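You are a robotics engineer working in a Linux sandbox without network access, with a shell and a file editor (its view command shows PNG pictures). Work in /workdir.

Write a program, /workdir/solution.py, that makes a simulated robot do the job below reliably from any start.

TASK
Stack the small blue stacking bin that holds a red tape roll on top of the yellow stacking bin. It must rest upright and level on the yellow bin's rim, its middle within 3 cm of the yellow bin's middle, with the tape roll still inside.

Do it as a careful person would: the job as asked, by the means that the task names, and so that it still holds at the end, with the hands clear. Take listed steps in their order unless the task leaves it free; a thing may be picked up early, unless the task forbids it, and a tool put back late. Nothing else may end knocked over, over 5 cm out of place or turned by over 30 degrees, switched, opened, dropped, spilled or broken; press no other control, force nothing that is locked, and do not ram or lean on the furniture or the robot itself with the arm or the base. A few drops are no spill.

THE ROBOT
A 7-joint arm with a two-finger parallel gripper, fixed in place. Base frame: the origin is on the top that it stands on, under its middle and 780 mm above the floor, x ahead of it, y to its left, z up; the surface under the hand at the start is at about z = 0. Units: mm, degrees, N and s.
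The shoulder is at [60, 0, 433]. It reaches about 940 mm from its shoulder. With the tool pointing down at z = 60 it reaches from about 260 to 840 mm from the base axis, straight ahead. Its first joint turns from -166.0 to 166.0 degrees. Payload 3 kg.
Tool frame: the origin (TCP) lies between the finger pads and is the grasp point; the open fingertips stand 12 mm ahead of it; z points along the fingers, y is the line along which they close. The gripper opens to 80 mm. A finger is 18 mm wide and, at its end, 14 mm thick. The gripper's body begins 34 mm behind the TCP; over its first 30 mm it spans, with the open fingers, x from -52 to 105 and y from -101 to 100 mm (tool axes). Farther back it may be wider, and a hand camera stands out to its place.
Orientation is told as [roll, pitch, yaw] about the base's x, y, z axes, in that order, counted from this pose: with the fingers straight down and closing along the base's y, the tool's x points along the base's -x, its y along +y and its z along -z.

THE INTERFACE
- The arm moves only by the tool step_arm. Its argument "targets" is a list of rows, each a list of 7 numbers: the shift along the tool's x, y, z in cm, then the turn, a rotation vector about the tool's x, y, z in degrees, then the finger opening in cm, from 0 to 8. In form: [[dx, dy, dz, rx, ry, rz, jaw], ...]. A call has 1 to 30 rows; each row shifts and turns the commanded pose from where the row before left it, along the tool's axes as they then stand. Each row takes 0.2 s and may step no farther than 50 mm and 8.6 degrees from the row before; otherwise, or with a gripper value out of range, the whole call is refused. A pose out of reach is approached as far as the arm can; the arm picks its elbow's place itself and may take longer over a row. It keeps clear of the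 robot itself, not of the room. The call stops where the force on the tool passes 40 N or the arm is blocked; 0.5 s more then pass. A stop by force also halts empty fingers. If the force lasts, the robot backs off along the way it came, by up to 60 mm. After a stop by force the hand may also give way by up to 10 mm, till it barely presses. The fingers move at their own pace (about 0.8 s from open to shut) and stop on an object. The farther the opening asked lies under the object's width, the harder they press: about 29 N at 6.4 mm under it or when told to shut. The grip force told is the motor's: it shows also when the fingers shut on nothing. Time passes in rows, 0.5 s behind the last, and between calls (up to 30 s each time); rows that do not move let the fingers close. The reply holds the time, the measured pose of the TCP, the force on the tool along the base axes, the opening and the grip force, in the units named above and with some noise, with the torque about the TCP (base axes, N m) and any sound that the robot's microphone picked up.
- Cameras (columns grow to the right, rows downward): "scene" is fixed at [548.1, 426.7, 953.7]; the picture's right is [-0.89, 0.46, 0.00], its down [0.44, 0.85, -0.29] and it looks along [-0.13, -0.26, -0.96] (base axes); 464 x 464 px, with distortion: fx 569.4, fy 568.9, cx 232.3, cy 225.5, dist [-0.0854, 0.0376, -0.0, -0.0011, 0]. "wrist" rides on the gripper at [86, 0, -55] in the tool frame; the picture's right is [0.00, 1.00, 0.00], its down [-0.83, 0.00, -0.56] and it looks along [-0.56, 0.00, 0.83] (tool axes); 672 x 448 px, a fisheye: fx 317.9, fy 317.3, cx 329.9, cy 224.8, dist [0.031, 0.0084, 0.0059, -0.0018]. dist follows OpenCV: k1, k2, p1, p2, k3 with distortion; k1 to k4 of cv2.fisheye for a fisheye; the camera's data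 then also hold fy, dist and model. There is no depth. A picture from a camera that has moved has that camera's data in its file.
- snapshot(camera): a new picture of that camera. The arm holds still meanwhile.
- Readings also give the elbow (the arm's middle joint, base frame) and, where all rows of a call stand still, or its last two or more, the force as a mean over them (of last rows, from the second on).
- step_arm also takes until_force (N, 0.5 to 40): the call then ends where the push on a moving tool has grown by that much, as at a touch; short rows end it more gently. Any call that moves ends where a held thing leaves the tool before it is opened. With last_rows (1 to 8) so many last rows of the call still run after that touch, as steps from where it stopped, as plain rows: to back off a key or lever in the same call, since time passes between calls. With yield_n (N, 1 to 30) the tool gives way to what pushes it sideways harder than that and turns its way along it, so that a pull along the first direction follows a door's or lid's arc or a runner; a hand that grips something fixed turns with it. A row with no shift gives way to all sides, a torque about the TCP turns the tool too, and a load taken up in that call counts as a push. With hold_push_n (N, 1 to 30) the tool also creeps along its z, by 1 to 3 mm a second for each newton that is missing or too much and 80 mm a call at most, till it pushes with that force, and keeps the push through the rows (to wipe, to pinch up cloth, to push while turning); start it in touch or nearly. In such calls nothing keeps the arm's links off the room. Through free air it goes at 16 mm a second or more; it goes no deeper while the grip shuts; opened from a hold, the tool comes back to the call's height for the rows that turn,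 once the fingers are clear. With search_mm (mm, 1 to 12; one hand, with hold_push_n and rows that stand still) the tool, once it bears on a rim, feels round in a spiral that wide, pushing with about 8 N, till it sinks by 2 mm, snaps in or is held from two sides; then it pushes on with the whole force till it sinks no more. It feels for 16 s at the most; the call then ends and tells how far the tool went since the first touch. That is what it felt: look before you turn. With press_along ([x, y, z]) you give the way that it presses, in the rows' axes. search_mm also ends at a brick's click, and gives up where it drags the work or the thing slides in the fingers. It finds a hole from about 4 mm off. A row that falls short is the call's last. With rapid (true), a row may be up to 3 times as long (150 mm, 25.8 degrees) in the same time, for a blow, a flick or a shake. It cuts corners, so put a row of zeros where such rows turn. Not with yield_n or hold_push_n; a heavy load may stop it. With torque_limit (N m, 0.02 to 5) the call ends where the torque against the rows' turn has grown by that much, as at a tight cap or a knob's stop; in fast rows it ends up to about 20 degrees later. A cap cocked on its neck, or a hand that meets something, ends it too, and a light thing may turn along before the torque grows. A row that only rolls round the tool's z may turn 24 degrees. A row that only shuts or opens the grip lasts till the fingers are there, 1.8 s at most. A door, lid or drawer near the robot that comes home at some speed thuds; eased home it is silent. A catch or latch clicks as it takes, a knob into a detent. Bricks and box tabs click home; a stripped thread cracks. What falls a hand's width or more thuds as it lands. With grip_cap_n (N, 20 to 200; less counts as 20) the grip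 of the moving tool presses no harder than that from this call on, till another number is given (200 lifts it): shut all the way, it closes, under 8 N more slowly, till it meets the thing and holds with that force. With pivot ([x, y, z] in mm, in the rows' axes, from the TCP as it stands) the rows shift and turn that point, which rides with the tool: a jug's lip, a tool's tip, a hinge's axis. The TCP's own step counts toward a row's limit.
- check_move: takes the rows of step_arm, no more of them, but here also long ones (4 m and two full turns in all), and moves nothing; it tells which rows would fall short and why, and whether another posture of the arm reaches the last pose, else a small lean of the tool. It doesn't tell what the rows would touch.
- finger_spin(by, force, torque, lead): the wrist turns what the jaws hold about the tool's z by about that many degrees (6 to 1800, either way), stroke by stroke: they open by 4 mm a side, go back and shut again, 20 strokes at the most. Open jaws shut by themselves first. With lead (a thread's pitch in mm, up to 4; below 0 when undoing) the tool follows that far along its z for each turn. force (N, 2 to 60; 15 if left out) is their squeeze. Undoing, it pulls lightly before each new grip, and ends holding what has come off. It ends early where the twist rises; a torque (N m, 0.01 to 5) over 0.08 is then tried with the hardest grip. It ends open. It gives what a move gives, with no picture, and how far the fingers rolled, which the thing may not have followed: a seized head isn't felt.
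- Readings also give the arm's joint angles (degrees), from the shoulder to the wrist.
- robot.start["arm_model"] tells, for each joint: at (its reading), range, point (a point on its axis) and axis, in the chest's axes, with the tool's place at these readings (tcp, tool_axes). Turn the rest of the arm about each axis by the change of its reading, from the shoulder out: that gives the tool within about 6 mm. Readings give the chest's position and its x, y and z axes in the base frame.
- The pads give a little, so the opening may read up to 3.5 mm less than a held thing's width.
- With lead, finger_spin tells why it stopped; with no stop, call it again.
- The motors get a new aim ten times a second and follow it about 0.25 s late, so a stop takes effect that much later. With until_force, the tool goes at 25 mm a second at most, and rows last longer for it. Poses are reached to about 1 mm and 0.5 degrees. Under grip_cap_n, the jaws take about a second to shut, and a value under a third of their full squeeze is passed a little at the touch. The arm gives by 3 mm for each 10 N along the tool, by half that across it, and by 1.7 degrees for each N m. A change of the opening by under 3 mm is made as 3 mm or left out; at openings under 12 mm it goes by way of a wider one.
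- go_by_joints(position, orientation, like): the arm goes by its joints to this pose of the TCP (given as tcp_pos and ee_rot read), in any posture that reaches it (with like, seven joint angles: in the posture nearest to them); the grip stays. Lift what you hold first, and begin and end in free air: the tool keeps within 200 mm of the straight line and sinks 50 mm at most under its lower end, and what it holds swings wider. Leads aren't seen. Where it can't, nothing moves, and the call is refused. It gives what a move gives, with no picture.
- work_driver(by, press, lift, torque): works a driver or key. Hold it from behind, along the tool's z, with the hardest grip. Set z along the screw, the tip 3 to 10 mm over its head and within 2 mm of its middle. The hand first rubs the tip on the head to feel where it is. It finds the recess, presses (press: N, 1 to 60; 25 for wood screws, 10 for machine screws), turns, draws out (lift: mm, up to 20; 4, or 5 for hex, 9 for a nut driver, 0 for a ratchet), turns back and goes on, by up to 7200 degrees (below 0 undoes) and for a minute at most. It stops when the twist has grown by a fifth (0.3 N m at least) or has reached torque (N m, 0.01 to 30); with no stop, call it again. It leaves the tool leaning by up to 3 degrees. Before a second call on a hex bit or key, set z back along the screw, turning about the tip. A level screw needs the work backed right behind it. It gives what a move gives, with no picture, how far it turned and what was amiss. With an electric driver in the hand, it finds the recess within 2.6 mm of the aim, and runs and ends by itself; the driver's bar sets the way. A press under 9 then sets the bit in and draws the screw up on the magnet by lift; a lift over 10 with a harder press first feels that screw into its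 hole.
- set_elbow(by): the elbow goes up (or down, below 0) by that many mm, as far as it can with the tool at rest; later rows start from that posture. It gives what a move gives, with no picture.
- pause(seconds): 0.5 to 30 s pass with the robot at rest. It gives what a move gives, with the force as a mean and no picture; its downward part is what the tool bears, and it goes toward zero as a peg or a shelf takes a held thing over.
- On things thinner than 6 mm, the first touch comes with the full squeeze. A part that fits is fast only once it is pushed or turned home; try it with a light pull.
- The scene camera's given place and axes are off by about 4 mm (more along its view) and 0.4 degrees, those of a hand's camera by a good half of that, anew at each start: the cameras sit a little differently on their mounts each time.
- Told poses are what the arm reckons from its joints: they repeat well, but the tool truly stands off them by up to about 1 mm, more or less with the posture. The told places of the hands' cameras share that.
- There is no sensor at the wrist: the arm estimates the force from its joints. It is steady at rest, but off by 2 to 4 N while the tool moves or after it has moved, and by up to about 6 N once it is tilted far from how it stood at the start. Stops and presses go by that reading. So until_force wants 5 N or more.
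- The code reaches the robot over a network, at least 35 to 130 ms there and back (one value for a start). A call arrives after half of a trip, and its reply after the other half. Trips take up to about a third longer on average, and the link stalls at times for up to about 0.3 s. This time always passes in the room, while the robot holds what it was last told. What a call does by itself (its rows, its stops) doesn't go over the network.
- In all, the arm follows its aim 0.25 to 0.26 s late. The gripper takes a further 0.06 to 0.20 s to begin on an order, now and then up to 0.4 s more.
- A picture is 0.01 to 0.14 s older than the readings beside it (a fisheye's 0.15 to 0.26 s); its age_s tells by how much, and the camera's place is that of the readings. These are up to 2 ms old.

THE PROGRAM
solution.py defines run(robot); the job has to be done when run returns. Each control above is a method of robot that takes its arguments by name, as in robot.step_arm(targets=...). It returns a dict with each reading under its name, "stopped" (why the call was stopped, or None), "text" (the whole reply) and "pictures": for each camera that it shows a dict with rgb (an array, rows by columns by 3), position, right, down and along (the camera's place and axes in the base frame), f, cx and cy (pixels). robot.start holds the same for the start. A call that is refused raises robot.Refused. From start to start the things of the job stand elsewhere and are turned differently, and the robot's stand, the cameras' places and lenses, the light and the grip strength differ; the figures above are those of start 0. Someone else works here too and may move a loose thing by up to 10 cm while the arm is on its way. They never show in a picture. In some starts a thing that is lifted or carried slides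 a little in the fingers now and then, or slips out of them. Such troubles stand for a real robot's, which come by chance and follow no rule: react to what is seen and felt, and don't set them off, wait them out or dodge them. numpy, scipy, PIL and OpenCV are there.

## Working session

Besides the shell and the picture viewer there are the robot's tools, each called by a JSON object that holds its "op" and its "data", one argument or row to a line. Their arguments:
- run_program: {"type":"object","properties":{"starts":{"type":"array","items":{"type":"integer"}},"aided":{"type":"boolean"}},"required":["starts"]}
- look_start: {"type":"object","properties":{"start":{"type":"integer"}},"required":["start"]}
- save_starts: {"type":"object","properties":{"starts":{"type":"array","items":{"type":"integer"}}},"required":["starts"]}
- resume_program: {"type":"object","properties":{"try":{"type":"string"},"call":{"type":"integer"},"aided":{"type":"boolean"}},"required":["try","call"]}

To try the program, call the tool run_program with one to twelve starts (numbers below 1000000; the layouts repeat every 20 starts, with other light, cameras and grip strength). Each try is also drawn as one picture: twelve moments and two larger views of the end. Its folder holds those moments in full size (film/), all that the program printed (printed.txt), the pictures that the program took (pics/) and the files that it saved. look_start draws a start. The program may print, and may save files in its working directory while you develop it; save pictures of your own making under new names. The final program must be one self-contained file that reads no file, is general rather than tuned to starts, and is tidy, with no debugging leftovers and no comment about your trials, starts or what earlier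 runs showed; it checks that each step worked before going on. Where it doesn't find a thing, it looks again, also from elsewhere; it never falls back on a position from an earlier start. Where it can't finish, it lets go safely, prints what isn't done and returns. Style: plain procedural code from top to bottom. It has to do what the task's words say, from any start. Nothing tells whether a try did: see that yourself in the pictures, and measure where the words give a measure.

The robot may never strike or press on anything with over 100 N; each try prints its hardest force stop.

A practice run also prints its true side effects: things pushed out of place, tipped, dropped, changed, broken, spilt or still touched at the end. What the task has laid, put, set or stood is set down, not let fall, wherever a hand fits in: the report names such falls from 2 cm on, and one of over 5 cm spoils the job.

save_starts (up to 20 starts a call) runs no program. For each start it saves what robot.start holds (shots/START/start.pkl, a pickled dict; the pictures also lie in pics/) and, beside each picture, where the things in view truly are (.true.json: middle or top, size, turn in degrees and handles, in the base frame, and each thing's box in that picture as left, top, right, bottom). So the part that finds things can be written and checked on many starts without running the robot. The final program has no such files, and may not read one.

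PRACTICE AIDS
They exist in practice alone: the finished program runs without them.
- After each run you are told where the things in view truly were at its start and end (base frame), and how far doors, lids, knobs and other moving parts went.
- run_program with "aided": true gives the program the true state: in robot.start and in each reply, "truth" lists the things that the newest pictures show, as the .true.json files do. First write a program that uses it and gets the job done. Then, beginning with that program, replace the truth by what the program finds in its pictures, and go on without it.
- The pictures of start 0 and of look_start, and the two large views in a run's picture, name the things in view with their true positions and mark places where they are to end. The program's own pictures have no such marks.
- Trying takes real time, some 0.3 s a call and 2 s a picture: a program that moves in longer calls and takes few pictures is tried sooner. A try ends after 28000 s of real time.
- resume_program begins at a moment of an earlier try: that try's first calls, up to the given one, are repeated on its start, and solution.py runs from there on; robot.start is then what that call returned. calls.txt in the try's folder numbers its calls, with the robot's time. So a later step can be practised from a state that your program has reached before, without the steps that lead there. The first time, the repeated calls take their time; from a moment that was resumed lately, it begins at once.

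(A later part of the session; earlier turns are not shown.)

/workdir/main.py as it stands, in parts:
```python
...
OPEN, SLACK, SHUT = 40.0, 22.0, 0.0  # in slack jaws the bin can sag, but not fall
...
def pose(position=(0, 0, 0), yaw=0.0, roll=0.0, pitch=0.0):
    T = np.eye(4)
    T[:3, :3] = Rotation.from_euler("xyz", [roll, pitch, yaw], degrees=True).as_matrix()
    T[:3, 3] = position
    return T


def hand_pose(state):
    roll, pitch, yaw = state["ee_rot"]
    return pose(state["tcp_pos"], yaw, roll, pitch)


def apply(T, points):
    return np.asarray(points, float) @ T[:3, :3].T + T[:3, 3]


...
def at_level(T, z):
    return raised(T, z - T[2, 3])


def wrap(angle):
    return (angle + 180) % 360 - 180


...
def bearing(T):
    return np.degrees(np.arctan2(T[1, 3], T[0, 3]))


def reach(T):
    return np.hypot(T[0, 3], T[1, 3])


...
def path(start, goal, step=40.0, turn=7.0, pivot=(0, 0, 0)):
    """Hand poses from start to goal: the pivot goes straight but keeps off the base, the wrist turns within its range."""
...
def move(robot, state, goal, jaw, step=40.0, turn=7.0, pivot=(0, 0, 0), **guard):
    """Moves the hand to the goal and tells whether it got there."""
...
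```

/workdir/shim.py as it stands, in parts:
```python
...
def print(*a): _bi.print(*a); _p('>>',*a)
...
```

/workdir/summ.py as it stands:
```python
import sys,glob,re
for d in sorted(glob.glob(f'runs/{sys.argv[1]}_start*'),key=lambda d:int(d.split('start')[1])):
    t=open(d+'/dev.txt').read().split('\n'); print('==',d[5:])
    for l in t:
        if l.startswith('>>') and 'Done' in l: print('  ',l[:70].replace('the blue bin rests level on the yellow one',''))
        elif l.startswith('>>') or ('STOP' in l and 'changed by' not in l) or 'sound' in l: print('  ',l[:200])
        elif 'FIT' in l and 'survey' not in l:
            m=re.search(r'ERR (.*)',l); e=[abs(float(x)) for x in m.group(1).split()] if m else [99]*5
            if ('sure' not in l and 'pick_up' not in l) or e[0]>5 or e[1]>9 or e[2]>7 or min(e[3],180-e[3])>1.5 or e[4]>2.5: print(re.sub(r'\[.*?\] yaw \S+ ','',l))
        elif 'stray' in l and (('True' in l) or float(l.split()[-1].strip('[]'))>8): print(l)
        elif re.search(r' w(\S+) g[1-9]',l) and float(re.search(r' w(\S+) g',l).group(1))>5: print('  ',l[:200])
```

{"op": "run_program", "data": {
  "starts": [61,63,64,65,66,67,68,69,70,71,72,73],
  "aided": true
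}}

```text
start 61: the program ran to its end; ended at 49 s after 39 calls; force stops 0; side effects: none; picture: runs/017_start61/film.png
truly, at the start (base frame, mm): parts bin middle [628.0, 120.0, 38.0], turned 90.0 degrees; kit bin middle [688.0, 461.0, 38.0], turned -176.0 degrees; tape roll middle [628.0, 120.0, 14.0], turned 90.0 degrees
truly, at the end (base frame, mm): parts bin middle [689.0, 460.0, 113.0], turned -177.0 degrees; kit bin middle [688.0, 461.0, 38.0], turned -176.0 degrees; tape roll middle [695.0, 460.0, 89.0], turned -177.0 degrees; field coil middle [855.0, 342.0, 172.0], turned 89.0 degrees; field coil middle [854.0, 295.0, 172.0], turned 89.0 degrees; field coil middle [855.0, 389.0, 171.0], turned 90.0 degrees; field coil middle [855.0, 436.0, 172.0], turned 91.0 degrees; field coil middle [911.0, 342.0, 172.0], turned 88.0 degrees; field coil middle [912.0, 295.0, 172.0], turned 91.0 degrees; field coil middle [855.0, 483.0, 172.0], turned 91.0 degrees; field coil middle [912.0, 389.0, 172.0], turned 91.0 degrees; field coil middle [912.0, 436.0, 172.0], turned 91.0 degrees; field coil middle [854.0, 530.0, 171.0], turned 92.0 degrees; field coil middle [912.0, 482.0, 172.0], turned 89.0 degrees; field coil middle [969.0, 342.0, 171.0], turned 88.0 degrees; field coil middle [968.0, 295.0, 172.0], turned 90.0 degrees
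Done: the blue bin rests level on the yellow one, 2 mm off its middle, with the roll inside.

start 63: the program ran to its end; ended at 50 s after 40 calls; force stops 0; side effects: none; picture: runs/017_start63/film.png
truly, at the start (base frame, mm): parts bin middle [541.0, 70.0, 38.0], turned 90.0 degrees; kit bin middle [449.0, 287.0, 38.0], turned 73.0 degrees; tape roll middle [541.0, 70.0, 14.0], turned 90.0 degrees
truly, at the end (base frame, mm): parts bin middle [451.0, 289.0, 113.0], turned 73.0 degrees; kit bin middle [449.0, 287.0, 38.0], turned 73.0 degrees; tape roll middle [450.0, 286.0, 89.0], turned 73.0 degrees
Done: the blue bin rests level on the yellow one, 2 mm off its middle, with the roll inside.

start 64: the program ran to its end; ended at 47 s after 40 calls; force stops 0; side effects: none; picture: runs/017_start64/film.png
truly, at the start (base frame, mm): parts bin middle [470.0, 287.0, 38.0], turned 0.0 degrees; kit bin middle [718.0, 211.0, 38.0], turned 7.0 degrees; copper coil middle [-2.0, 352.0, 8.0], turned 4.0 degrees; copper coil middle [1.0, 452.0, 8.0], turned 0.0 degrees; tape roll middle [80.0, 237.0, 10.0], turned 0.0 degrees; copper coil middle [2.0, 551.0, 8.0], turned -3.0 degrees; tape roll middle [-50.0, 187.0, 10.0], turned 0.0 degrees
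truly, at the end (base frame, mm): parts bin middle [721.0, 211.0, 113.0], turned 7.0 degrees; kit bin middle [718.0, 211.0, 38.0], turned 7.0 degrees; tape roll middle [727.0, 212.0, 89.0], turned 7.0 degrees; field coil middle [691.0, -205.0, 172.0], turned -1.0 degrees; field coil middle [645.0, -204.0, 172.0], turned -1.0 degrees; field coil middle [739.0, -205.0, 171.0], turned 0.0 degrees; field coil middle [786.0, -205.0, 172.0], turned 1.0 degrees; field coil middle [832.0, -205.0, 172.0], turned 0.0 degrees
Done: the blue bin rests level on the yellow one, 3 mm off its middle, with the roll inside.

start 65: the program ran to its end; ended at 50 s after 41 calls; force stops 0; side effects: none; picture: runs/017_start65/film.png
truly, at the start (base frame, mm): parts bin middle [488.0, 233.0, 38.0], turned 135.0 degrees; kit bin middle [342.0, 394.0, 38.0], turned 37.0 degrees; tape roll middle [488.0, 233.0, 14.0], turned 135.0 degrees; field coil middle [608.0, 600.0, 172.0], turned 134.0 degrees; field coil middle [576.0, 634.0, 172.0], turned 134.0 degrees; field coil middle [542.0, 667.0, 171.0], turned 135.0 degrees; field coil middle [509.0, 701.0, 172.0], turned 136.0 degrees; field coil middle [648.0, 641.0, 172.0], turned 136.0 degrees; field coil middle [615.0, 674.0, 172.0], turned 133.0 degrees; field coil middle [476.0, 734.0, 172.0], turned 135.0 degrees; field coil middle [583.0, 707.0, 172.0], turned 136.0 degrees
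truly, at the end (base frame, mm): parts bin middle [342.0, 391.0, 113.0], turned -142.0 degrees; kit bin middle [342.0, 394.0, 38.0], turned 37.0 degrees; tape roll middle [339.0, 389.0, 89.0], turned -142.0 degrees
Done: the blue bin rests level on the yellow one, 1 mm off its middle, with the roll inside.

start 66: the program ran to its end; ended at 49 s after 40 calls; force stops 0; side effects: none; picture: runs/017_start66/film.png
truly, at the start (base frame, mm): parts bin middle [550.0, 163.0, 38.0], turned 90.0 degrees; kit bin middle [615.0, 346.0, 38.0], turned -86.0 degrees; tape roll middle [550.0, 163.0, 14.0], turned 90.0 degrees
truly, at the end (base frame, mm): parts bin middle [614.0, 347.0, 113.0], turned 93.0 degrees; kit bin middle [615.0, 346.0, 38.0], turned -86.0 degrees; tape roll middle [613.0, 359.0, 89.0], turned 93.0 degrees
Done: the blue bin rests level on the yellow one, 5 mm off its middle, with the roll inside.

start 67: the program ran to its end; ended at 52 s after 40 calls; force stops 0; side effects: none; picture: runs/017_start67/film.png
truly, at the start (base frame, mm): parts bin middle [500.0, 235.0, 38.0], turned 90.0 degrees; kit bin middle [306.0, 483.0, 38.0], turned 78.0 degrees
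truly, at the end (base frame, mm): parts bin middle [304.0, 486.0, 113.0], turned 78.0 degrees; kit bin middle [306.0, 483.0, 38.0], turned 78.0 degrees; tape roll middle [300.0, 485.0, 89.0], turned 79.0 degrees
Done: the blue bin rests level on the yellow one, 3 mm off its middle, with the roll inside.

start 68: the program ran to its end; ended at 47 s after 40 calls; force stops 0; side effects: none; picture: runs/017_start68/film.png
truly, at the start (base frame, mm): parts bin middle [370.0, 243.0, 38.0], turned 0.0 degrees; kit bin middle [725.0, 228.0, 38.0], turned -94.0 degrees; tape roll middle [370.0, 243.0, 14.0], turned 0.0 degrees
truly, at the end (base frame, mm): parts bin middle [725.0, 227.0, 113.0], turned -94.0 degrees; kit bin middle [725.0, 228.0, 38.0], turned -93.0 degrees; tape roll middle [725.0, 220.0, 89.0], turned -94.0 degrees
Done: the blue bin rests level on the yellow one, 0 mm off its middle, with the roll inside.

start 69: the program ran to its end; ended at 47 s after 40 calls; force stops 0; side effects: none; picture: runs/017_start69/film.png
truly, at the start (base frame, mm): parts bin middle [470.0, 292.0, 38.0], turned 0.0 degrees; kit bin middle [844.0, 60.0, 38.0], turned 154.0 degrees; tape roll middle [470.0, 292.0, 14.0], turned 0.0 degrees; field coil middle [645.0, -204.0, 172.0], turned -1.0 degrees; field coil middle [691.0, -205.0, 172.0], turned -1.0 degrees; field coil middle [739.0, -205.0, 171.0], turned 0.0 degrees
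truly, at the end (base frame, mm): parts bin middle [845.0, 59.0, 113.0], turned -26.0 degrees; kit bin middle [844.0, 60.0, 38.0], turned 154.0 degrees; tape roll middle [842.0, 60.0, 89.0], turned -26.0 degrees; field coil middle [739.0, -205.0, 171.0], turned 0.0 degrees; field coil middle [786.0, -205.0, 172.0], turned 1.0 degrees; field coil middle [691.0, -205.0, 172.0], turned -1.0 degrees; field coil middle [832.0, -205.0, 172.0], turned 0.0 degrees; field coil middle [645.0, -204.0, 172.0], turned -1.0 degrees; field coil middle [880.0, -204.0, 171.0], turned 2.0 degrees; field coil middle [738.0, -262.0, 172.0], turned 1.0 degrees; field coil middle [786.0, -262.0, 172.0], turned 1.0 degrees; field coil middle [691.0, -262.0, 172.0], turned -2.0 degrees; field coil middle [832.0, -262.0, 172.0], turned -1.0 degrees; field coil middle [645.0, -262.0, 172.0], turned 1.0 degrees; field coil middle [880.0, -262.0, 172.0], turned 1.0 degrees; field coil middle [738.0, -319.0, 172.0], turned 0.0 degrees
Done: the blue bin rests level on the yellow one, 5 mm off its middle, with the roll inside.

start 70: the program ran to its end; ended at 48 s after 40 calls; force stops 0; side effects: none; picture: runs/017_start70/film.png
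truly, at the start (base frame, mm): parts bin middle [500.0, 236.0, 38.0], turned 90.0 degrees; kit bin middle [525.0, 444.0, 38.0], turned -126.0 degrees; tape roll middle [500.0, 236.0, 14.0], turned 90.0 degrees
truly, at the end (base frame, mm): parts bin middle [524.0, 446.0, 113.0], turned 54.0 degrees; kit bin middle [525.0, 444.0, 38.0], turned -126.0 degrees; tape roll middle [519.0, 439.0, 89.0], turned 54.0 degrees
Done: the blue bin rests level on the yellow one, 3 mm off its middle, with the roll inside.

start 71: the program ran to its end; ended at 49 s after 41 calls; force stops 0; side effects: none; picture: runs/017_start71/film.png
truly, at the start (base frame, mm): parts bin middle [543.0, 120.0, 38.0], turned 90.0 degrees; kit bin middle [434.0, 407.0, 38.0], turned 172.0 degrees; tape roll middle [543.0, 120.0, 14.0], turned 90.0 degrees; field coil middle [804.0, 295.0, 172.0], turned 89.0 degrees
truly, at the end (base frame, mm): parts bin middle [436.0, 407.0, 113.0], turned 172.0 degrees; kit bin middle [434.0, 407.0, 38.0], turned 172.0 degrees; tape roll middle [445.0, 405.0, 89.0], turned 171.0 degrees
Done: the blue bin rests level on the yellow one, 3 mm off its middle, with the roll inside.

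start 72: the program ran to its end; ended at 52 s after 40 calls; force stops 0; side effects: none; picture: runs/017_start72/film.png
truly, at the start (base frame, mm): parts bin middle [470.0, 272.0, 38.0], turned 0.0 degrees; kit bin middle [764.0, 173.0, 38.0], turned -157.0 degrees; field coil middle [645.0, -204.0, 172.0], turned -1.0 degrees; field coil middle [691.0, -205.0, 172.0], turned -1.0 degrees; field coil middle [645.0, -262.0, 172.0], turned 1.0 degrees; field coil middle [691.0, -262.0, 172.0], turned -2.0 degrees; field coil middle [739.0, -205.0, 171.0], turned 0.0 degrees; field coil middle [645.0, -318.0, 172.0], turned 0.0 degrees; field coil middle [738.0, -262.0, 172.0], turned 1.0 degrees; field coil middle [691.0, -319.0, 171.0], turned -2.0 degrees
truly, at the end (base frame, mm): parts bin middle [767.0, 176.0, 113.0], turned -157.0 degrees; kit bin middle [764.0, 173.0, 38.0], turned -157.0 degrees; tape roll middle [771.0, 178.0, 89.0], turned -156.0 degrees
Done: the blue bin rests level on the yellow one, 4 mm off its middle, with the roll inside.

start 73: the program ran to its end; ended at 22 s after 23 calls; force stops 0; side effects: none; picture: runs/017_start73/film.png
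truly, at the start (base frame, mm): parts bin middle [482.0, 511.0, 38.0], turned 135.0 degrees; kit bin middle [141.0, 675.0, 38.0], turned -93.0 degrees
truly, at the end (base frame, mm): parts bin middle [482.0, 511.0, 38.0], turned 135.0 degrees; kit bin middle [141.0, 675.0, 38.0], turned -93.0 degrees
Attempt 1: the blue bin is out of reach.
Attempt 2: the blue bin is out of reach.
Attempt 3: the blue bin is out of reach.
Attempt 4: the blue bin is out of reach.
Attempt 5: the blue bin is out of reach.
Not done: the blue bin with its tape roll was not seen to rest level on the yellow bin.
```

```bash
cd /workdir && python summ.py 017 | grep -E '==|inject|shifted' | tr '\n' ' ' | sed 's/==/\n/g; s/>> //g; s/  */ /g'; echo; cut -c1-200 runs/017_start73/dev.txt | head -30; cat runs/017_start73/calls.txt | head -12 | cut -c1-300
```

```text
 017_start61 inject mis 24 shifted True 131821 0.147 0.134 shifted False 138009 0.009 0.0 
 017_start63 inject mis 22 shifted True 134143 0.158 0.131 shifted False 129828 0.009 0.0 
 017_start64 inject mis -29 shifted True 140371 0.109 0.087 shifted False 145896 0.009 0.0 
 017_start65 inject mis 29 shifted True 141372 0.172 0.158 shifted False 150508 0.008 0.0 
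 017_start66 inject mis 24 shifted True 142387 0.154 0.131 shifted False 145106 0.009 0.0 
 017_start67 inject mis 30 shifted True 145752 0.141 0.117 shifted False 149952 0.012 0.001 
 017_start68 inject mis -20 shifted True 146780 0.148 0.119 shifted False 140693 0.006 0.0 
 017_start69 inject mis -16 shifted True 147379 0.137 0.114 shifted False 139829 0.018 0.0 
 017_start70 inject mis -22 shifted True 143332 0.167 0.141 shifted False 136069 0.035 0.017 
 017_start71 inject mis 33 shifted True 138910 0.146 0.133 shifted False 145864 0.006 0.0 
 017_start72 inject mis 34 shifted True 134217 0.1 0.08 shifted False 135120 0.008 0.0 
 017_start73 
#0 star n0 t0.0 [-85 325 305] [0 0 0] w80.0 g0 F[0 0 0] q[50 -50 69 158 55 61 74] |blue [482 511 38] y135 t0 |yellow [141 675 38] y-93 t0
#1 snap scene
   FIT survey radi 3 blue [482 511 38] yaw 135.4 tilt 0.0 c0.03 sure ERR -0.2 -0.1 -0.5 0.4 0.0
   FIT survey radi 3 yellow [136 676 38] yaw -92.9 tilt 0.0 c0.02 sure ERR -0.6 -4.6 -0.5 0.1 0.0
   plan -65.0 90 0
#2 step n2 t2.1 [-86 324 370] [0 0 0] w40.0 g0 F[0 1 -0] q[53 -55 58 154 48 71 76]
#3 step n30 t4.4 [-32 344 370] [0 0 21] w40.0 g0 F[1 0 -0] q[29 -80 65 152 63 93 34]
#4 step n3 t5.5 [-87 329 370] [-0 -0 41] w40.0 g0 F[1 0 0] q[38 -80 65 151 63 92 23]
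#5 step n27 t6.7 [-38 345 356] [-0 -0 56] w40.0 g0 F[1 -0 0] q[32 -75 67 152 63 87 2]
>> Attempt 1: the blue bin is out of reach.
#6 step n1 t7.5 [-38 346 356] [-0 0 56] w40.0 g0 F[1 0 0] q[32 -75 67 152 63 87 2]
#7 snap scene
   FIT survey radi 3 blue [482 511 38] yaw 135.3 tilt 0.0 c0.04 sure ERR -0.1 -0.0 -0.5 0.3 0.0
   FIT survey radi 3 yellow [136 676 38] yaw -92.9 tilt 0.0 c0.02 sure ERR -0.5 -4.6 -0.5 0.1 0.0
   plan -65.0 90 0
#8 step n1 t9.2 [-38 345 370] [-0 0 56] w40.0 g0 F[-0 -0 -1] q[32 -74 65 151 61 88 2]
#9 step n25 t10.0 [-38 345 370] [-0 0 56] w40.0 g0 F[-0 0 -2] q[32 -74 65 151 61 88 2]
#10 step n25 t10.7 [-38 345 370] [-0 0 56] w40.0 g0 F[0 0 -2] q[32 -74 65 151 61 88 2]
>> Attempt 2: the blue bin is out of reach.
#11 step n1 t11.5 [-38 345 370] [-0 0 56] w40.0 g0 F[0 -0 -2] q[32 -74 65 151 61 88 2]
#12 snap scene
   FIT survey radi 3 blue [482 511 38] yaw 135.4 tilt 0.0 c0.04 sure ERR -0.2 -0.1 -0.5 0.4 0.0
   FIT survey radi 3 yellow [136 676 38] yaw -92.9 tilt 0.0 c0.02 sure ERR -0.6 -4.6 -0.5 0.1 0.0
   plan -65.0 90 0
#13 step n25 t13.3 [-38 345 370] [-0 0 56] w40.0 g0 F[0 0 -2] q[32 -74 65 151 61 88 2]
#14 step n25 t14.0 [-38 345 370] [-0 0 56] w40.0 g0 F[-0 -0 -2] q[32 -74 65 151 61 88 2]
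>> Attempt 3: the blue bin is out of reach.
#15 step n1 t14.8 [-38 345 370] [-0 0 56] w40.0 g0 F[-0 -0 -2] q[32 -74 65 151 61 88 2]
#16 snap scene
   FIT survey radi 3 blue [482 511 38] yaw 135.3 tilt 0.0 c0.04 sure ERR -0.2 -0.1 -0.5 0.3 0.0
1 0.1 s snapshot
2 2.1 s step_arm
3 4.4 s step_arm
4 5.5 s step_arm
5 6.7 s step_arm
6 7.5 s step_arm
7 7.5 s snapshot
8 9.2 s step_arm
9 10.0 s step_arm
10 10.7 s step_arm
11 11.5 s step_arm
12 11.5 s snapshot
```

View /workdir/runs/017_start73/film.png

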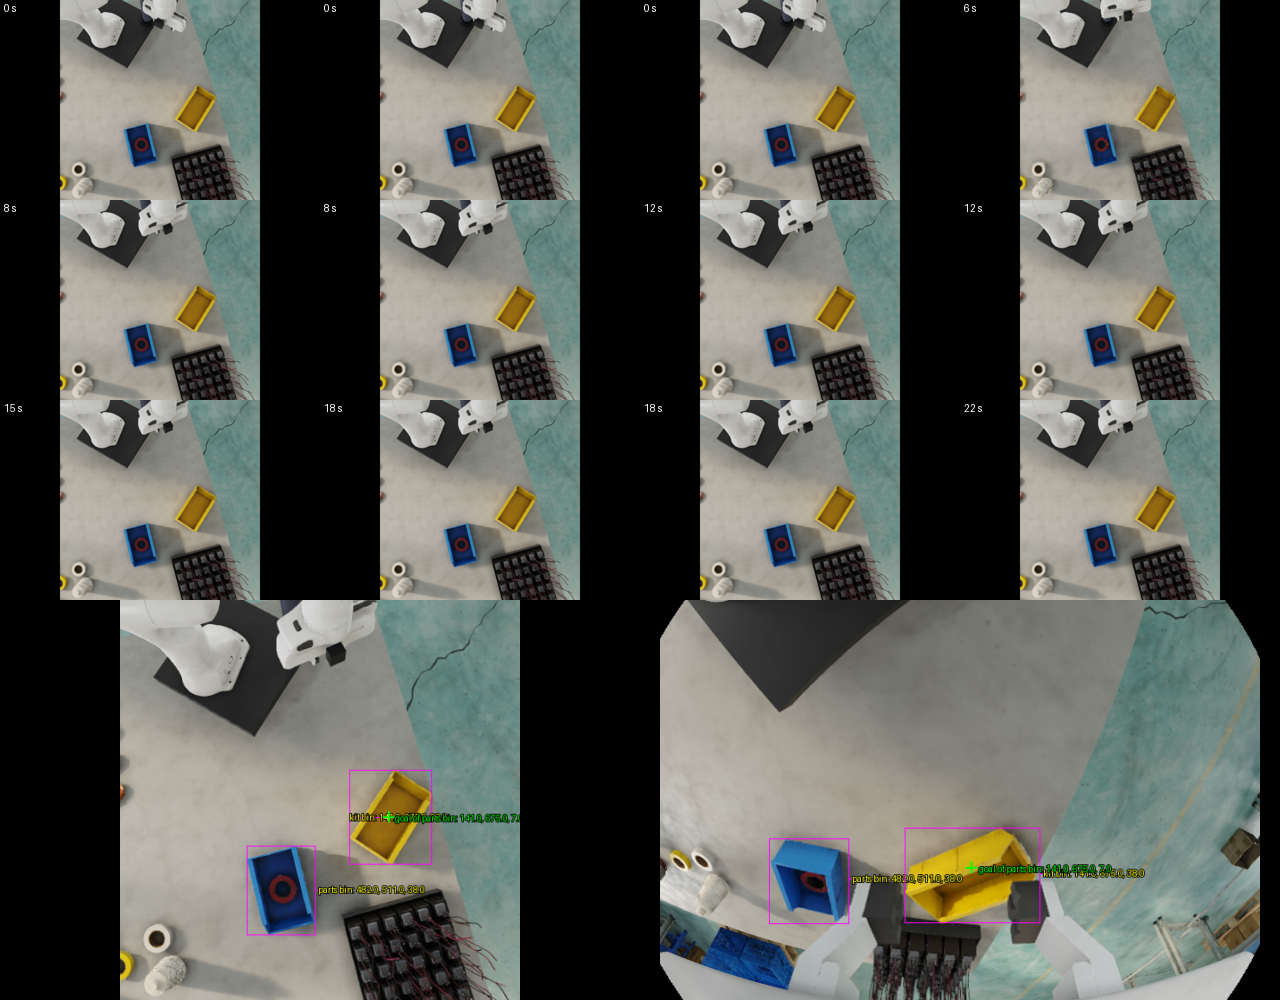

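```bash
cd /workdir && ls runs/017_start73 runs/017_start73/pics | head -30; python - <<'E'
import pickle,glob,numpy as np
R=[]
for f in glob.glob('shots/*/start.pkl'):
    s=pickle.load(open(f,'rb')); p=s['tcp_pos']; R.append((np.degrees(np.arctan2(p[1],p[0])),int(f.split('/')[1]),np.hypot(p[0],p[1]),p[2],np.round(s['joint angles']).astype(int).tolist(),np.round(s['elbow']).astype(int).tolist(),s['ee_rot']))
R.sort()
for r in R[:3]+R[-22:]: print('%.0f s%d r%.0f z%.0f'%r[:4],*r[4:])
print(min(r[2] for r in R),max(r[2] for r in R),min(r[3] for r in R),max(r[3] for r in R))
for j in s['arm_model']['joints']: print(j)
print({k:v for k,v in s['arm_model'].items() if k!='joints'})
E
```

```text
runs/017_start73:
calls.txt
dev.txt
film
film.png
log.pkl
pics
printed.txt
solution.py

runs/017_start73/pics:
000_scene.json
000_scene.png
000_wrist.json
000_wrist.png
001_scene.json
001_scene.png
008_scene.json
008_scene.png
013_scene.json
013_scene.png
017_scene.json
017_scene.png
021_scene.json
021_scene.png
-28 s109 r482 z332 [-32, -12, 0, 148, 0, 44, -32] [74, -9, 759] [0.0, 0.0, 0.0]
-25 s89 r463 z307 [-28, -12, 0, 153, 0, 39, -28] [73, -8, 759] [0.0, 0.0, 0.0]
-15 s42 r485 z329 [14, -14, -32, 148, -10, 44, -9] [65, -43, 757] [0.0, 0.0, 0.1]
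52 s68 r485 z281 [57, -2, 2, 146, 0, 36, 58] [97, 62, 752] [0.0, 0.0, 0.0]
54 s45 r455 z316 [60, -11, 1, 150, 0, 41, 60] [69, 18, 759] [0.1, -0.1, 0.0]
54 s7 r489 z278 [60, -1, 1, 145, 0, 36, 60] [99, 68, 750] [0.0, 0.0, 0.1]
55 s78 r441 z315 [59, -13, 2, 152, 1, 41, 61] [61, 9, 760] [0.0, 0.0, 0.0]
55 s157 r410 z310 [60, -18, 2, 158, 1, 40, 61] [48, -15, 759] [0.0, 0.0, 0.0]
57 s52 r506 z300 [62, -1, 1, 141, 0, 40, 63] [96, 70, 750] [0.0, 0.0, 0.0]
57 s119 r460 z343 [63, -13, 1, 147, 0, 46, 64] [63, 10, 759] [0.0, 0.0, 0.0]
58 s4 r428 z269 [63, -8, 3, 156, 1, 32, 65] [73, 35, 758] [0.0, 0.0, 0.0]
60 s62 r472 z347 [66, -11, 1, 144, 0, 46, 67] [68, 22, 759] [0.0, 0.0, 0.1]
62 s40 r408 z282 [69, -13, 1, 158, 0, 34, 69] [63, 11, 759] [0.0, 0.0, 0.0]
68 s64 r420 z342 [74, -18, 2, 152, 1, 46, 76] [53, -16, 759] [0.0, 0.0, 0.0]
69 s53 r526 z286 [74, 6, 2, 135, 0, 39, 76] [89, 110, 739] [0.0, 0.0, 0.0]
71 s10 r526 z318 [77, 3, 1, 134, 0, 44, 78] [81, 94, 745] [0.0, 0.0, 0.1]
73 s76 r461 z305 [77, -6, 4, 146, 1, 40, 80] [66, 51, 756] [0.0, 0.0, 0.0]
82 s67 r435 z342 [62, -14, 28, 147, 9, 46, 83] [22, 12, 757] [0.0, 0.0, 0.0]
87 s137 r522 z280 [112, 9, -18, 132, 4, 39, 91] [36, 128, 733] [0.0, 0.0, 0.0]
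92 s58 r560 z296 [121, 14, -23, 123, 8, 44, 93] [10, 146, 721] [0.0, 0.0, 0.0]
97 s77 r415 z294 [55, -12, 52, 150, 15, 38, 94] [-2, 26, 753] [0.1, 0.0, -0.1]
100 s133 r432 z354 [62, -16, 45, 143, 15, 49, 96] [-5, 1, 753] [0.0, 0.0, 0.1]
103 s57 r556 z360 [126, 9, -17, 118, 3, 53, 107] [5, 118, 733] [0.0, 0.0, 0.0]
105 s73 r336 z305 [50, -50, 69, 158, 55, 61, 74] [-143, -123, 658] [0.0, 0.0, 0.0]
106 s17 r453 z350 [81, -8, 32, 139, 5, 48, 109] [21, 35, 755] [0.0, 0.0, 0.0]
335.7428331327416 671.7508838847925 257.1 364.4Traceback (most recent call last):
  File "<stdin>", line 8, in <module>
KeyError: 'joints'
```

```bash
cd /workdir && python - <<'E'
import pickle
s=pickle.load(open('shots/73/start.pkl','rb')); print(s['arm_model'])
E
cat main.py > solution.py; cat >> solution.py <<'E'

def run(robot):
    state = dict(robot.start)
    def show(tag): print(tag, np.round(state['tcp_pos']), np.round(state['ee_rot']), np.round(state['joint angles']), np.round(state['elbow']))
    move(robot,state,at_level(hand_pose(state),370),OPEN); show('up')
    goal=pose([507,536,370],-135)
    print(move(robot,state,goal,OPEN)); show('direct'); print(state['text'][:900])
    T=hand_pose(state); T[:2,3]*=470/reach(T)
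    print(move(robot,state,T,OPEN)); show('out'); print(state['text'][:300])
    print(move(robot,state,goal,OPEN)); show('across'); print(state['text'][:300])
    for yaw in (-135,45,100):
        try:
            state.update(robot.go_by_joints(position=[400,400,370],orientation=[0,0,yaw],like=[45,0,0,135,0,45,yaw if yaw>-120 else yaw+360])); show('joints'); print(state['text'][:400])
        except robot.Refused as e: print('refused',e)
E
```

```text
{'at': [50.24, -50.35, 68.89, 157.73, 55.25, 60.98, 74.08], 'range': [[-164.0, 164.0], [-99.0, 99.0], [-164.0, 164.0], [6.0, 174.0], [-164.0, 164.0], [-33.0, 179.0], [-209.0, 119.0]], 'point': [[60.0, 0.0, 0.0], [60.0, 0.0, 0.0], [-95.6, -187.0, 201.7], [-142.6, -123.2, 224.6], [-109.6, 240.2, 79.3], [-109.6, 240.2, 79.3], [-85.5, 324.8, -27.7]], 'axis': [[0.0, 0.0, 1.0], [-0.7687, 0.6396, 0.0], [-0.4924, -0.5919, 0.6381], [-0.6576, -0.2272, -0.7183], [0.2396, 0.8408, -0.4854], [-0.9617, 0.2742, 0.0002], [-0.0003, -0.0003, -1.0]], 'slides': [False, False, False, False, False, False, False], 'tcp': [-85.5, 324.7, -127.7], 'tool_axes': [[-1.0, -0.0002, 0.0003], [-0.0002, 1.0, -0.0003], [-0.0003, -0.0003, -1.0]]}
```

{"op": "run_program", "data": {
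  "starts": [73],
  "aided": true
}}

```text
start 73: the program ran to its end; ended at 8 s after 8 calls; force stops 0; side effects: none; picture: runs/018_start73/film.png
truly, at the start (base frame, mm): parts bin middle [482.0, 511.0, 38.0], turned 135.0 degrees; kit bin middle [141.0, 675.0, 38.0], turned -93.0 degrees
truly, at the end (base frame, mm): parts bin middle [482.0, 511.0, 38.0], turned 135.0 degrees; kit bin middle [141.0, 675.0, 38.0], turned -93.0 degrees
up [-85. 324. 370.] [0. 0. 0.] [ 53. -55.  58. 154.  48.  71.  76.] [-136. -146.  649.]
False
direct [-86. 329. 369.] [-0.  0. 41.] [ 38. -80.  66. 151.  64.  92.  23.] [-227. -126.  524.]
time: 4.4
tcp_pos: [-86.5, 328.7, 369.2]
ee_rot: [-0.1, 0.0, 41.2]
contact_force: [1.1, 0.6, -0.4]
torque: [-0.09, 0.11, -0.03]
grip_width: 40.0
grasp_force: 0.0
joint angles: [37.5, -79.6, 65.5, 150.7, 63.5, 92.4, 22.7]
elbow: [-227.0, -126.2, 523.9]
joints allow a turn about the tool's z of: [100.0, -140.0]
chest position: [0.1, 0.2, 433.0]
chest axes: [[1.0, 0.0, 0.0], [0.0, 1.0, 0.0], [0.0, 0.0, 1.0]]
True
out [-120.  455.  370.] [-0.  0. 41.] [ 16. -72.  76. 129.  67.  89.  25.] [-244.   -6.  551.]
time: 5.8
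tcp_pos: [-119.6, 454.7, 370.2]
ee_rot: [-0.3, 0.1, 41.0]
contact_force: [1.1, 0.6, -0.8]
torque: [0.02, 0.07, 0.06]
grip_width: 40.0
grasp_force: 0.0
joint angles: [16.4, -71.7, 75.9, 128.6, 66.9, 89.4, 24.8]
elbow: [-244.2, -6.0, 551.0]
joints allow a turn about the tool's z of: [90.0, -
False
across [-35. 465. 370.] [ 0. -0. 66.] [  4. -89.  71. 131.  76. 103. -15.] [-259.   58.  468.]
time: 7.7
tcp_pos: [-34.8, 465.1, 370.4]
ee_rot: [0.1, -0.3, 65.7]
contact_force: [0.6, 0.1, 0.6]
torque: [-0.02, 0.23, -0.03]
grip_width: 40.0
grasp_force: 0.1
joint angles: [3.6, -88.6, 70.8, 130.6, 76.4, 103.2, -14.6]
elbow: [-259.0, 57.9, 468.0]
out of reach, approached as far as the arm can: ro
refused it found no way there; nothing moved
refused it found no way there; nothing moved
refused it found no way there; nothing moved
```

```bash
cd /workdir && cat main.py > solution.py; cat >> solution.py <<'E'

def run(robot):
    state = dict(robot.start)
    def show(tag): print(tag, state['time'], np.round(state['tcp_pos']), np.round(state['ee_rot']), np.round(state['joint angles']), np.round(state['elbow']), [l for l in state['text'].split('\n') if ': [' not in l and not l.startswith(('time','grip','grasp'))])
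    move(robot,state,at_level(hand_pose(state),370),OPEN); show('up')
    state.update(robot.set_elbow(by=300)); show('elbow')
    goal=pose([507,536,370],-135)
    P=path(hand_pose(state),goal)
    for T in P[4::4]+[goal]:
        move(robot,state,T,OPEN); show('way')
    state.update(robot.set_elbow(by=300)); show('elbow')
    for yaw in (-135,45):
        try:
            state.update(robot.go_by_joints(position=[400,400,370],orientation=[0,0,yaw],like=[45,0,0,135,0,45,wrap(45-yaw+45)-45])); show('joints')
        except robot.Refused as e: print('refused',e)
E
```

```text
(no output)
```

{"op": "run_program", "data": {
  "starts": [73],
  "aided": true
}}

```text
start 73: the program ran to its end; ended at 11 s after 14 calls; force stops 0; side effects: none; picture: runs/019_start73/film.png
truly, at the start (base frame, mm): parts bin middle [482.0, 511.0, 38.0], turned 135.0 degrees; kit bin middle [141.0, 675.0, 38.0], turned -93.0 degrees
truly, at the end (base frame, mm): parts bin middle [482.0, 511.0, 38.0], turned 135.0 degrees; kit bin middle [141.0, 675.0, 38.0], turned -93.0 degrees
]
elbow 1.9 [-85. 324. 370.] [0. 0. 0.] [ 53. -55.  58. 154.  48.  71.  76.] [-136. -146.  649.] ['out of reach, approached as far as the arm can: row 1']
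way 4.1 [-31. 344. 370.] [ 0.  0. 20.] [ 29. -80.  65. 151.  63.  93.  34.] [-243.  -82.  523.] ["out of reach, approached as far as the arm can: row 4 (row 4: the arm would meet the robot's body; short by 19.0 mm and 7.0 degrees)"]
way 4.8 [-31. 344. 370.] [ 0.  0. 20.] [ 29. -80.  65. 151.  63.  93.  34.] [-243.  -82.  523.] ["out of reach, approached as far as the arm can: row 1 (row 1: the arm would meet the robot's body; short by 19.0 mm and 7.0 degrees)"]
way 5.6 [-31. 344. 370.] [ 0.  0. 20.] [ 29. -80.  65. 151.  63.  93.  34.] [-243.  -82.  523.] ["out of reach, approached as far as the arm can: row 1 (row 1: the arm would meet the robot's body; short by 19.0 mm and 7.0 degrees)"]
way 6.4 [-31. 344. 370.] [ 0.  0. 20.] [ 29. -80.  65. 151.  63.  93.  34.] [-243.  -82.  523.] ["out of reach, approached as far as the arm can: row 1 (row 1: the arm would meet the robot's body; short by 19.0 mm and 7.0 degrees)"]
way 7.2 [-31. 344. 370.] [ 0.  0. 20.] [ 29. -80.  65. 151.  63.  93.  34.] [-243.  -82.  523.] ["out of reach, approached as far as the arm can: row 1 (row 1: the arm would meet the robot's body; short by 19.0 mm and 7.0 degrees)"]
way 7.9 [-31. 344. 370.] [ 0.  0. 20.] [ 29. -80.  65. 151.  63.  93.  34.] [-243.  -82.  523.] ["out of reach, approached as far as the arm can: row 1 (row 1: the arm would meet the robot's body; short by 19.0 mm and 7.0 degrees)"]
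way 8.7 [-31. 344. 370.] [ 0.  0. 20.] [ 29. -80.  65. 151.  63.  93.  34.] [-243.  -82.  523.] ["out of reach, approached as far as the arm can: row 1 (row 1: the arm would meet the robot's body; short by 19.0 mm and 7.0 degrees)"]
way 9.5 [-31. 344. 370.] [ 0.  0. 20.] [ 29. -80.  65. 151.  63.  93.  34.] [-243.  -82.  523.] ["out of reach, approached as far as the arm can: row 1 (row 1: the arm would meet the robot's body; short by 19.0 mm and 7.0 degrees)"]
way 10.2 [-31. 344. 370.] [ 0.  0. 20.] [ 29. -80.  65. 151.  63.  93.  34.] [-243.  -82.  523.] ["out of reach, approached as far as the arm can: row 1 (row 1: the arm would meet the robot's body; short by 19.0 mm and 7.0 degrees)"]
elbow 11.1 [-31. 344. 370.] [ 0.  0. 20.] [ 29. -80.  65. 151.  63.  93.  34.] [-243.  -82.  523.] ['out of reach, approached as far as the arm can: row 1']
refused it found no way there; nothing moved
refused it found no way there; nothing moved
```

{"op": "save_starts", "data": {
  "starts": [213,233,253,273,293,313,333,217,237,257,277,297,317,337,218,238,258,278,298,318]
}}

```text
shots/213: start.pkl, pics/000_scene.true.json, pics/000_wrist.true.json
shots/233: start.pkl, pics/000_scene.true.json, pics/000_wrist.true.json
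shots/253: start.pkl, pics/000_scene.true.json, pics/000_wrist.true.json
shots/273: start.pkl, pics/000_scene.true.json, pics/000_wrist.true.json
shots/293: start.pkl, pics/000_scene.true.json, pics/000_wrist.true.json
shots/313: start.pkl, pics/000_scene.true.json, pics/000_wrist.true.json
shots/333: start.pkl, pics/000_scene.true.json, pics/000_wrist.true.json
shots/217: start.pkl, pics/000_scene.true.json, pics/000_wrist.true.json
shots/237: start.pkl, pics/000_scene.true.json, pics/000_wrist.true.json
shots/257: start.pkl, pics/000_scene.true.json, pics/000_wrist.true.json
shots/277: start.pkl, pics/000_scene.true.json, pics/000_wrist.true.json
shots/297: start.pkl, pics/000_scene.true.json, pics/000_wrist.true.json
shots/317: start.pkl, pics/000_scene.true.json, pics/000_wrist.true.json
shots/337: start.pkl, pics/000_scene.true.json, pics/000_wrist.true.json
shots/218: start.pkl, pics/000_scene.true.json, pics/000_wrist.true.json
shots/238: start.pkl, pics/000_scene.true.json, pics/000_wrist.true.json
shots/258: start.pkl, pics/000_scene.true.json, pics/000_wrist.true.json
shots/278: start.pkl, pics/000_scene.true.json, pics/000_wrist.true.json
shots/298: start.pkl, pics/000_scene.true.json, pics/000_wrist.true.json
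shots/318: start.pkl, pics/000_scene.true.json, pics/000_wrist.true.json
```

```bash
cd /workdir && cat > t7.py <<'E'
import pickle,glob,numpy as np
R=[]
for f in glob.glob('shots/*/start.pkl'):
    s=pickle.load(open(f,'rb')); p=s['tcp_pos']; q=s['joint angles']
    R.append((np.degrees(np.arctan2(p[1],p[0])),int(f.split('/')[1]),np.hypot(p[0],p[1]),p[2],np.round(q).astype(int).tolist(),np.round(s['elbow']).astype(int).tolist(),np.round(s['ee_rot']).tolist()))
R.sort()
for r in R:
    if r[0]>80 or abs(r[4][2])>15 or r[2]<390 or any(r[6]): print('%.0f s%d r%.0f z%.0f'%r[:4],*r[4:6],r[6] if any(r[6]) else '')
E
python t7.py
```

```text
-15 s42 r485 z329 [14, -14, -32, 148, -10, 44, -9] [65, -43, 757] 
-11 s50 r485 z268 [41, -6, -54, 151, -9, 33, -5] [114, -42, 752] 
-10 s3 r485 z284 [23, -7, -34, 151, -7, 36, -6] [103, -32, 755] 
-8 s141 r467 z323 [6, -15, -16, 152, -6, 42, -5] [57, -24, 759] 
-7 s99 r493 z311 [13, -9, -21, 148, -5, 40, -4] [92, -23, 757] 
-3 s56 r485 z257 [39, -3, -43, 152, -4, 31, 0] [129, -16, 752] 
81 s258 r468 z306 [75, -4, 13, 143, 1, 40, 87] [58, 64, 753] 
82 s67 r435 z342 [62, -14, 28, 147, 9, 46, 83] [22, 12, 757] 
82 s277 r377 z288 [68, -17, 25, 160, 12, 36, 83] [20, -6, 757] 
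86 s237 r519 z266 [112, 10, -19, 133, 5, 37, 89] [35, 133, 730] 
87 s137 r522 z280 [112, 9, -18, 132, 4, 39, 91] [36, 128, 733] 
90 s337 r407 z317 [58, -17, 41, 152, 17, 43, 86] [-4, 0, 753] 
90 s317 r559 z306 [117, 12, -21, 123, 6, 45, 92] [22, 141, 725] 
92 s58 r560 z296 [121, 14, -23, 123, 8, 44, 93] [10, 146, 721] 
92 s253 r410 z352 [52, -24, 49, 148, 23, 51, 83] [-37, -23, 744] 
92 s257 r440 z285 [65, -4, 35, 147, 4, 36, 97] [36, 61, 753] 
96 s297 r483 z272 [126, 6, -22, 138, 4, 36, 100] [22, 106, 740] 
97 s77 r415 z294 [55, -12, 52, 150, 15, 38, 94] [-2, 26, 753] 
100 s133 r432 z354 [62, -16, 45, 143, 15, 49, 96] [-5, 1, 753] 
102 s313 r381 z261 [74, -9, 38, 156, 10, 31, 103] [16, 30, 755] 
103 s57 r556 z360 [126, 9, -17, 118, 3, 53, 107] [5, 118, 733] 
105 s73 r336 z305 [50, -50, 69, 158, 55, 61, 74] [-143, -123, 658] 
106 s17 r453 z350 [81, -8, 32, 139, 5, 48, 109] [21, 35, 755] 
114 s218 r546 z309 [132, 13, -12, 121, 4, 46, 117] [-27, 124, 722] 
115 s318 r560 z334 [10, -51, 97, 113, 55, 70, 86] [-201, 37, 625] 
```

```bash
cd /workdir && cat main.py > solution.py; cat >> solution.py <<'E'

def run(robot):
    state = dict(robot.start)
    def show(tag): print(tag, state['time'], *[np.round(state[k]).astype(int).tolist() for k in ('tcp_pos','ee_rot','joint angles','elbow')], [l[-90:] for l in state['text'].split('\n') if ': [' not in l and not l.startswith(('time','grip','grasp'))])
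    move(robot,state,at_level(hand_pose(state),370),OPEN); show('up')
    b=bearing(hand_pose(state))
    for bb,r,yaw in ((b,max(450,reach(hand_pose(state))),b),(b-30,500,b-30),(45,500,45),(45,500,0),(0,500,0)):
        try:
            state.update(robot.go_by_joints(position=apply(pose(yaw=bb),[r,0,390]).tolist(),orientation=[0,0,yaw],like=[bb,0,0,135,0,45,bb-yaw])); show('joints'); break
        except robot.Refused as e: print('refused',e)
    goal=pose([507,536,370],-135)
    print(move(robot,state,goal,OPEN)); show('way')
E
```

```text
(no output)
```

{"op": "run_program", "data": {
  "starts": [73,318,218],
  "aided": true
}}

```text
start 73: the program ran to its end; ended at 5 s after 8 calls; force stops 0; side effects: none; picture: runs/021_start73/film.png
truly, at the start (base frame, mm): parts bin middle [482.0, 511.0, 38.0], turned 135.0 degrees; kit bin middle [141.0, 675.0, 38.0], turned -93.0 degrees
truly, at the end (base frame, mm): parts bin middle [482.0, 511.0, 38.0], turned 135.0 degrees; kit bin middle [141.0, 675.0, 38.0], turned -93.0 degrees
up 1.0 [-85, 324, 370] [0, 0, 0] [53, -55, 58, 154, 48, 71, 76] [-136, -146, 649] []
refused it found no way there; nothing moved
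refused it found no way there; nothing moved
refused it found no way there; nothing moved
refused it found no way there; nothing moved
refused it found no way there; nothing moved
False
way 4.7 [-86, 328, 370] [0, 0, 41] [38, -80, 65, 151, 64, 92, 23] [-227, -126, 523] []

start 318: the program ran to its end; ended at 6 s after 8 calls; force stops 0; side effects: none; picture: runs/021_start318/film.png
truly, at the start (base frame, mm): parts bin middle [240.0, 467.0, 38.0], turned 135.0 degrees; kit bin middle [2.0, 688.0, 38.0], turned -3.0 degrees
truly, at the end (base frame, mm): parts bin middle [240.0, 467.0, 38.0], turned 135.0 degrees; kit bin middle [2.0, 688.0, 38.0], turned -3.0 degrees
up 1.3 [-239, 506, 370] [0, 0, 0] [12, -52, 92, 111, 55, 76, 86] [-204, 30, 623] []
refused it found no way there; nothing moved
refused it found no way there; nothing moved
refused it found no way there; nothing moved
refused it found no way there; nothing moved
refused it found no way there; nothing moved
False
way 6.2 [-46, 465, 370] [0, 0, 92] [5, -86, 72, 130, 75, 102, -39] [-259, 50, 481] []

start 218: the program ran to its end; ended at 9 s after 3 calls; force stops 0; side effects: none; picture: runs/021_start218/film.png
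truly, at the start (base frame, mm): parts bin middle [240.0, 467.0, 38.0], turned 135.0 degrees; kit bin middle [2.0, 688.0, 38.0], turned -3.0 degrees
truly, at the end (base frame, mm): parts bin middle [240.0, 467.0, 38.0], turned 135.0 degrees; kit bin middle [2.0, 688.0, 38.0], turned -3.0 degrees; field coil middle [360.0, 777.0, 172.0], turned 134.0 degrees; lacing cord cone middle [742.0, 389.0, 68.0], turned 135.0 degrees; field coil middle [401.0, 818.0, 172.0], turned 136.0 degrees; field coil middle [328.0, 811.0, 172.0], turned 134.0 degrees; field coil middle [441.0, 858.0, 172.0], turned 135.0 degrees
up 1.0 [-224, 498, 371] [0, 0, 0] [131, 8, -11, 118, 2, 54, 118] [-9, 104, 735] []
joints 4.5 [-224, 497, 390] [0, 0, 114] [119, 7, 0, 116, 0, 57, 6] [1, 103, 737] []
True
way 8.9 [507, 537, 371] [0, 0, -135] [70, 32, -25, 85, 14, 66, -183] [172, 205, 661] []
```

```bash
cd /workdir && cat main.py > solution.py; cat >> solution.py <<'E'

def run(robot):
    state = dict(robot.start)
    def show(tag): print(tag, *[np.round(state[k]).astype(int).tolist() for k in ('tcp_pos','ee_rot','joint angles','elbow')], [l[-70:] for l in state['text'].split('\n') if ': [' not in l and not l.startswith(('time','grip','grasp'))])
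    for by in (20,):
        state.update(robot.set_elbow(by=by)); show(f'e{by}')
    for k in range(3):
        move(robot,state,hand_pose(state)@pose(yaw=20),OPEN,turn=25); show('yaw')
        for by in (30,100):
            state.update(robot.set_elbow(by=by)); show(f'e{by}')
E
```

```text
(no output)
```

{"op": "run_program", "data": {
  "starts": [73,318],
  "aided": true
}}

```text
start 73: the program ran to its end; ended at 9 s after 10 calls; force stops 0; side effects: none; picture: runs/022_start73/film.png
truly, at the start (base frame, mm): parts bin middle [482.0, 511.0, 38.0], turned 135.0 degrees; kit bin middle [141.0, 675.0, 38.0], turned -93.0 degrees
truly, at the end (base frame, mm): parts bin middle [482.0, 511.0, 38.0], turned 135.0 degrees; kit bin middle [141.0, 675.0, 38.0], turned -93.0 degrees
e20 [-85, 325, 305] [0, 0, 0] [50, -50, 69, 158, 55, 61, 74] [-143, -123, 658] []
yaw [-85, 325, 305] [0, 0, 20] [50, -50, 69, 158, 55, 61, 54] [-142, -123, 658] []
e30 [-85, 325, 305] [0, 0, 20] [50, -50, 69, 158, 55, 61, 54] [-142, -123, 658] ['out of reach, approached as far as the arm can: row 1']
e100 [-85, 325, 305] [0, 0, 20] [50, -50, 69, 158, 55, 61, 54] [-142, -123, 658] ['out of reach, approached as far as the arm can: row 1']
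yaw [-86, 325, 305] [0, 0, 40] [51, -50, 69, 158, 55, 60, 34] [-140, -122, 660] []
e30 [-86, 325, 305] [0, 0, 40] [51, -50, 69, 158, 55, 60, 34] [-140, -123, 660] ['out of reach, approached as far as the arm can: row 1']
e100 [-86, 325, 305] [0, 0, 40] [51, -50, 69, 158, 55, 60, 34] [-140, -123, 660] ['out of reach, approached as far as the arm can: row 1']
yaw [-86, 325, 305] [0, 0, 60] [51, -50, 68, 158, 55, 60, 14] [-139, -122, 661] []
e30 [-86, 325, 305] [0, 0, 60] [51, -50, 68, 158, 55, 60, 14] [-139, -122, 661] ['out of reach, approached as far as the arm can: row 1']
e100 [-86, 325, 305] [0, 0, 60] [51, -50, 68, 158, 55, 60, 14] [-139, -122, 661] ['out of reach, approached as far as the arm can: row 1']

start 318: the program ran to its end; ended at 9 s after 10 calls; force stops 0; side effects: none; picture: runs/022_start318/film.png
truly, at the start (base frame, mm): parts bin middle [240.0, 467.0, 38.0], turned 135.0 degrees; kit bin middle [2.0, 688.0, 38.0], turned -3.0 degrees
truly, at the end (base frame, mm): parts bin middle [240.0, 467.0, 38.0], turned 135.0 degrees; kit bin middle [2.0, 688.0, 38.0], turned -3.0 degrees
e20 [-240, 506, 334] [0, 0, 0] [10, -51, 97, 113, 55, 70, 86] [-201, 37, 625] []
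yaw [-240, 506, 334] [0, 0, 20] [10, -49, 98, 113, 54, 69, 67] [-197, 39, 631] []
e30 [-240, 506, 334] [0, 0, 20] [10, -49, 98, 113, 54, 69, 67] [-197, 39, 631] ['out of reach, approached as far as the arm can: row 1']
e100 [-240, 506, 334] [0, 0, 20] [10, -49, 98, 113, 54, 69, 67] [-197, 39, 631] ['out of reach, approached as far as the arm can: row 1']
yaw [-240, 506, 334] [0, 0, 40] [10, -50, 98, 113, 54, 70, 46] [-198, 38, 629] []
e30 [-240, 506, 334] [0, 0, 40] [10, -50, 98, 113, 54, 70, 46] [-198, 38, 629] ['out of reach, approached as far as the arm can: row 1']
e100 [-240, 506, 334] [0, 0, 40] [10, -50, 98, 113, 54, 70, 46] [-198, 38, 629] ['out of reach, approached as far as the arm can: row 1']
yaw [-240, 506, 334] [0, 0, 60] [10, -49, 98, 113, 54, 69, 26] [-198, 38, 630] []
e30 [-240, 506, 334] [0, 0, 60] [10, -49, 98, 113, 54, 69, 27] [-198, 38, 630] ['out of reach, approached as far as the arm can: row 1']
e100 [-240, 506, 334] [0, 0, 60] [10, -49, 98, 113, 54, 69, 27] [-198, 38, 630] ['out of reach, approached as far as the arm can: row 1']
```

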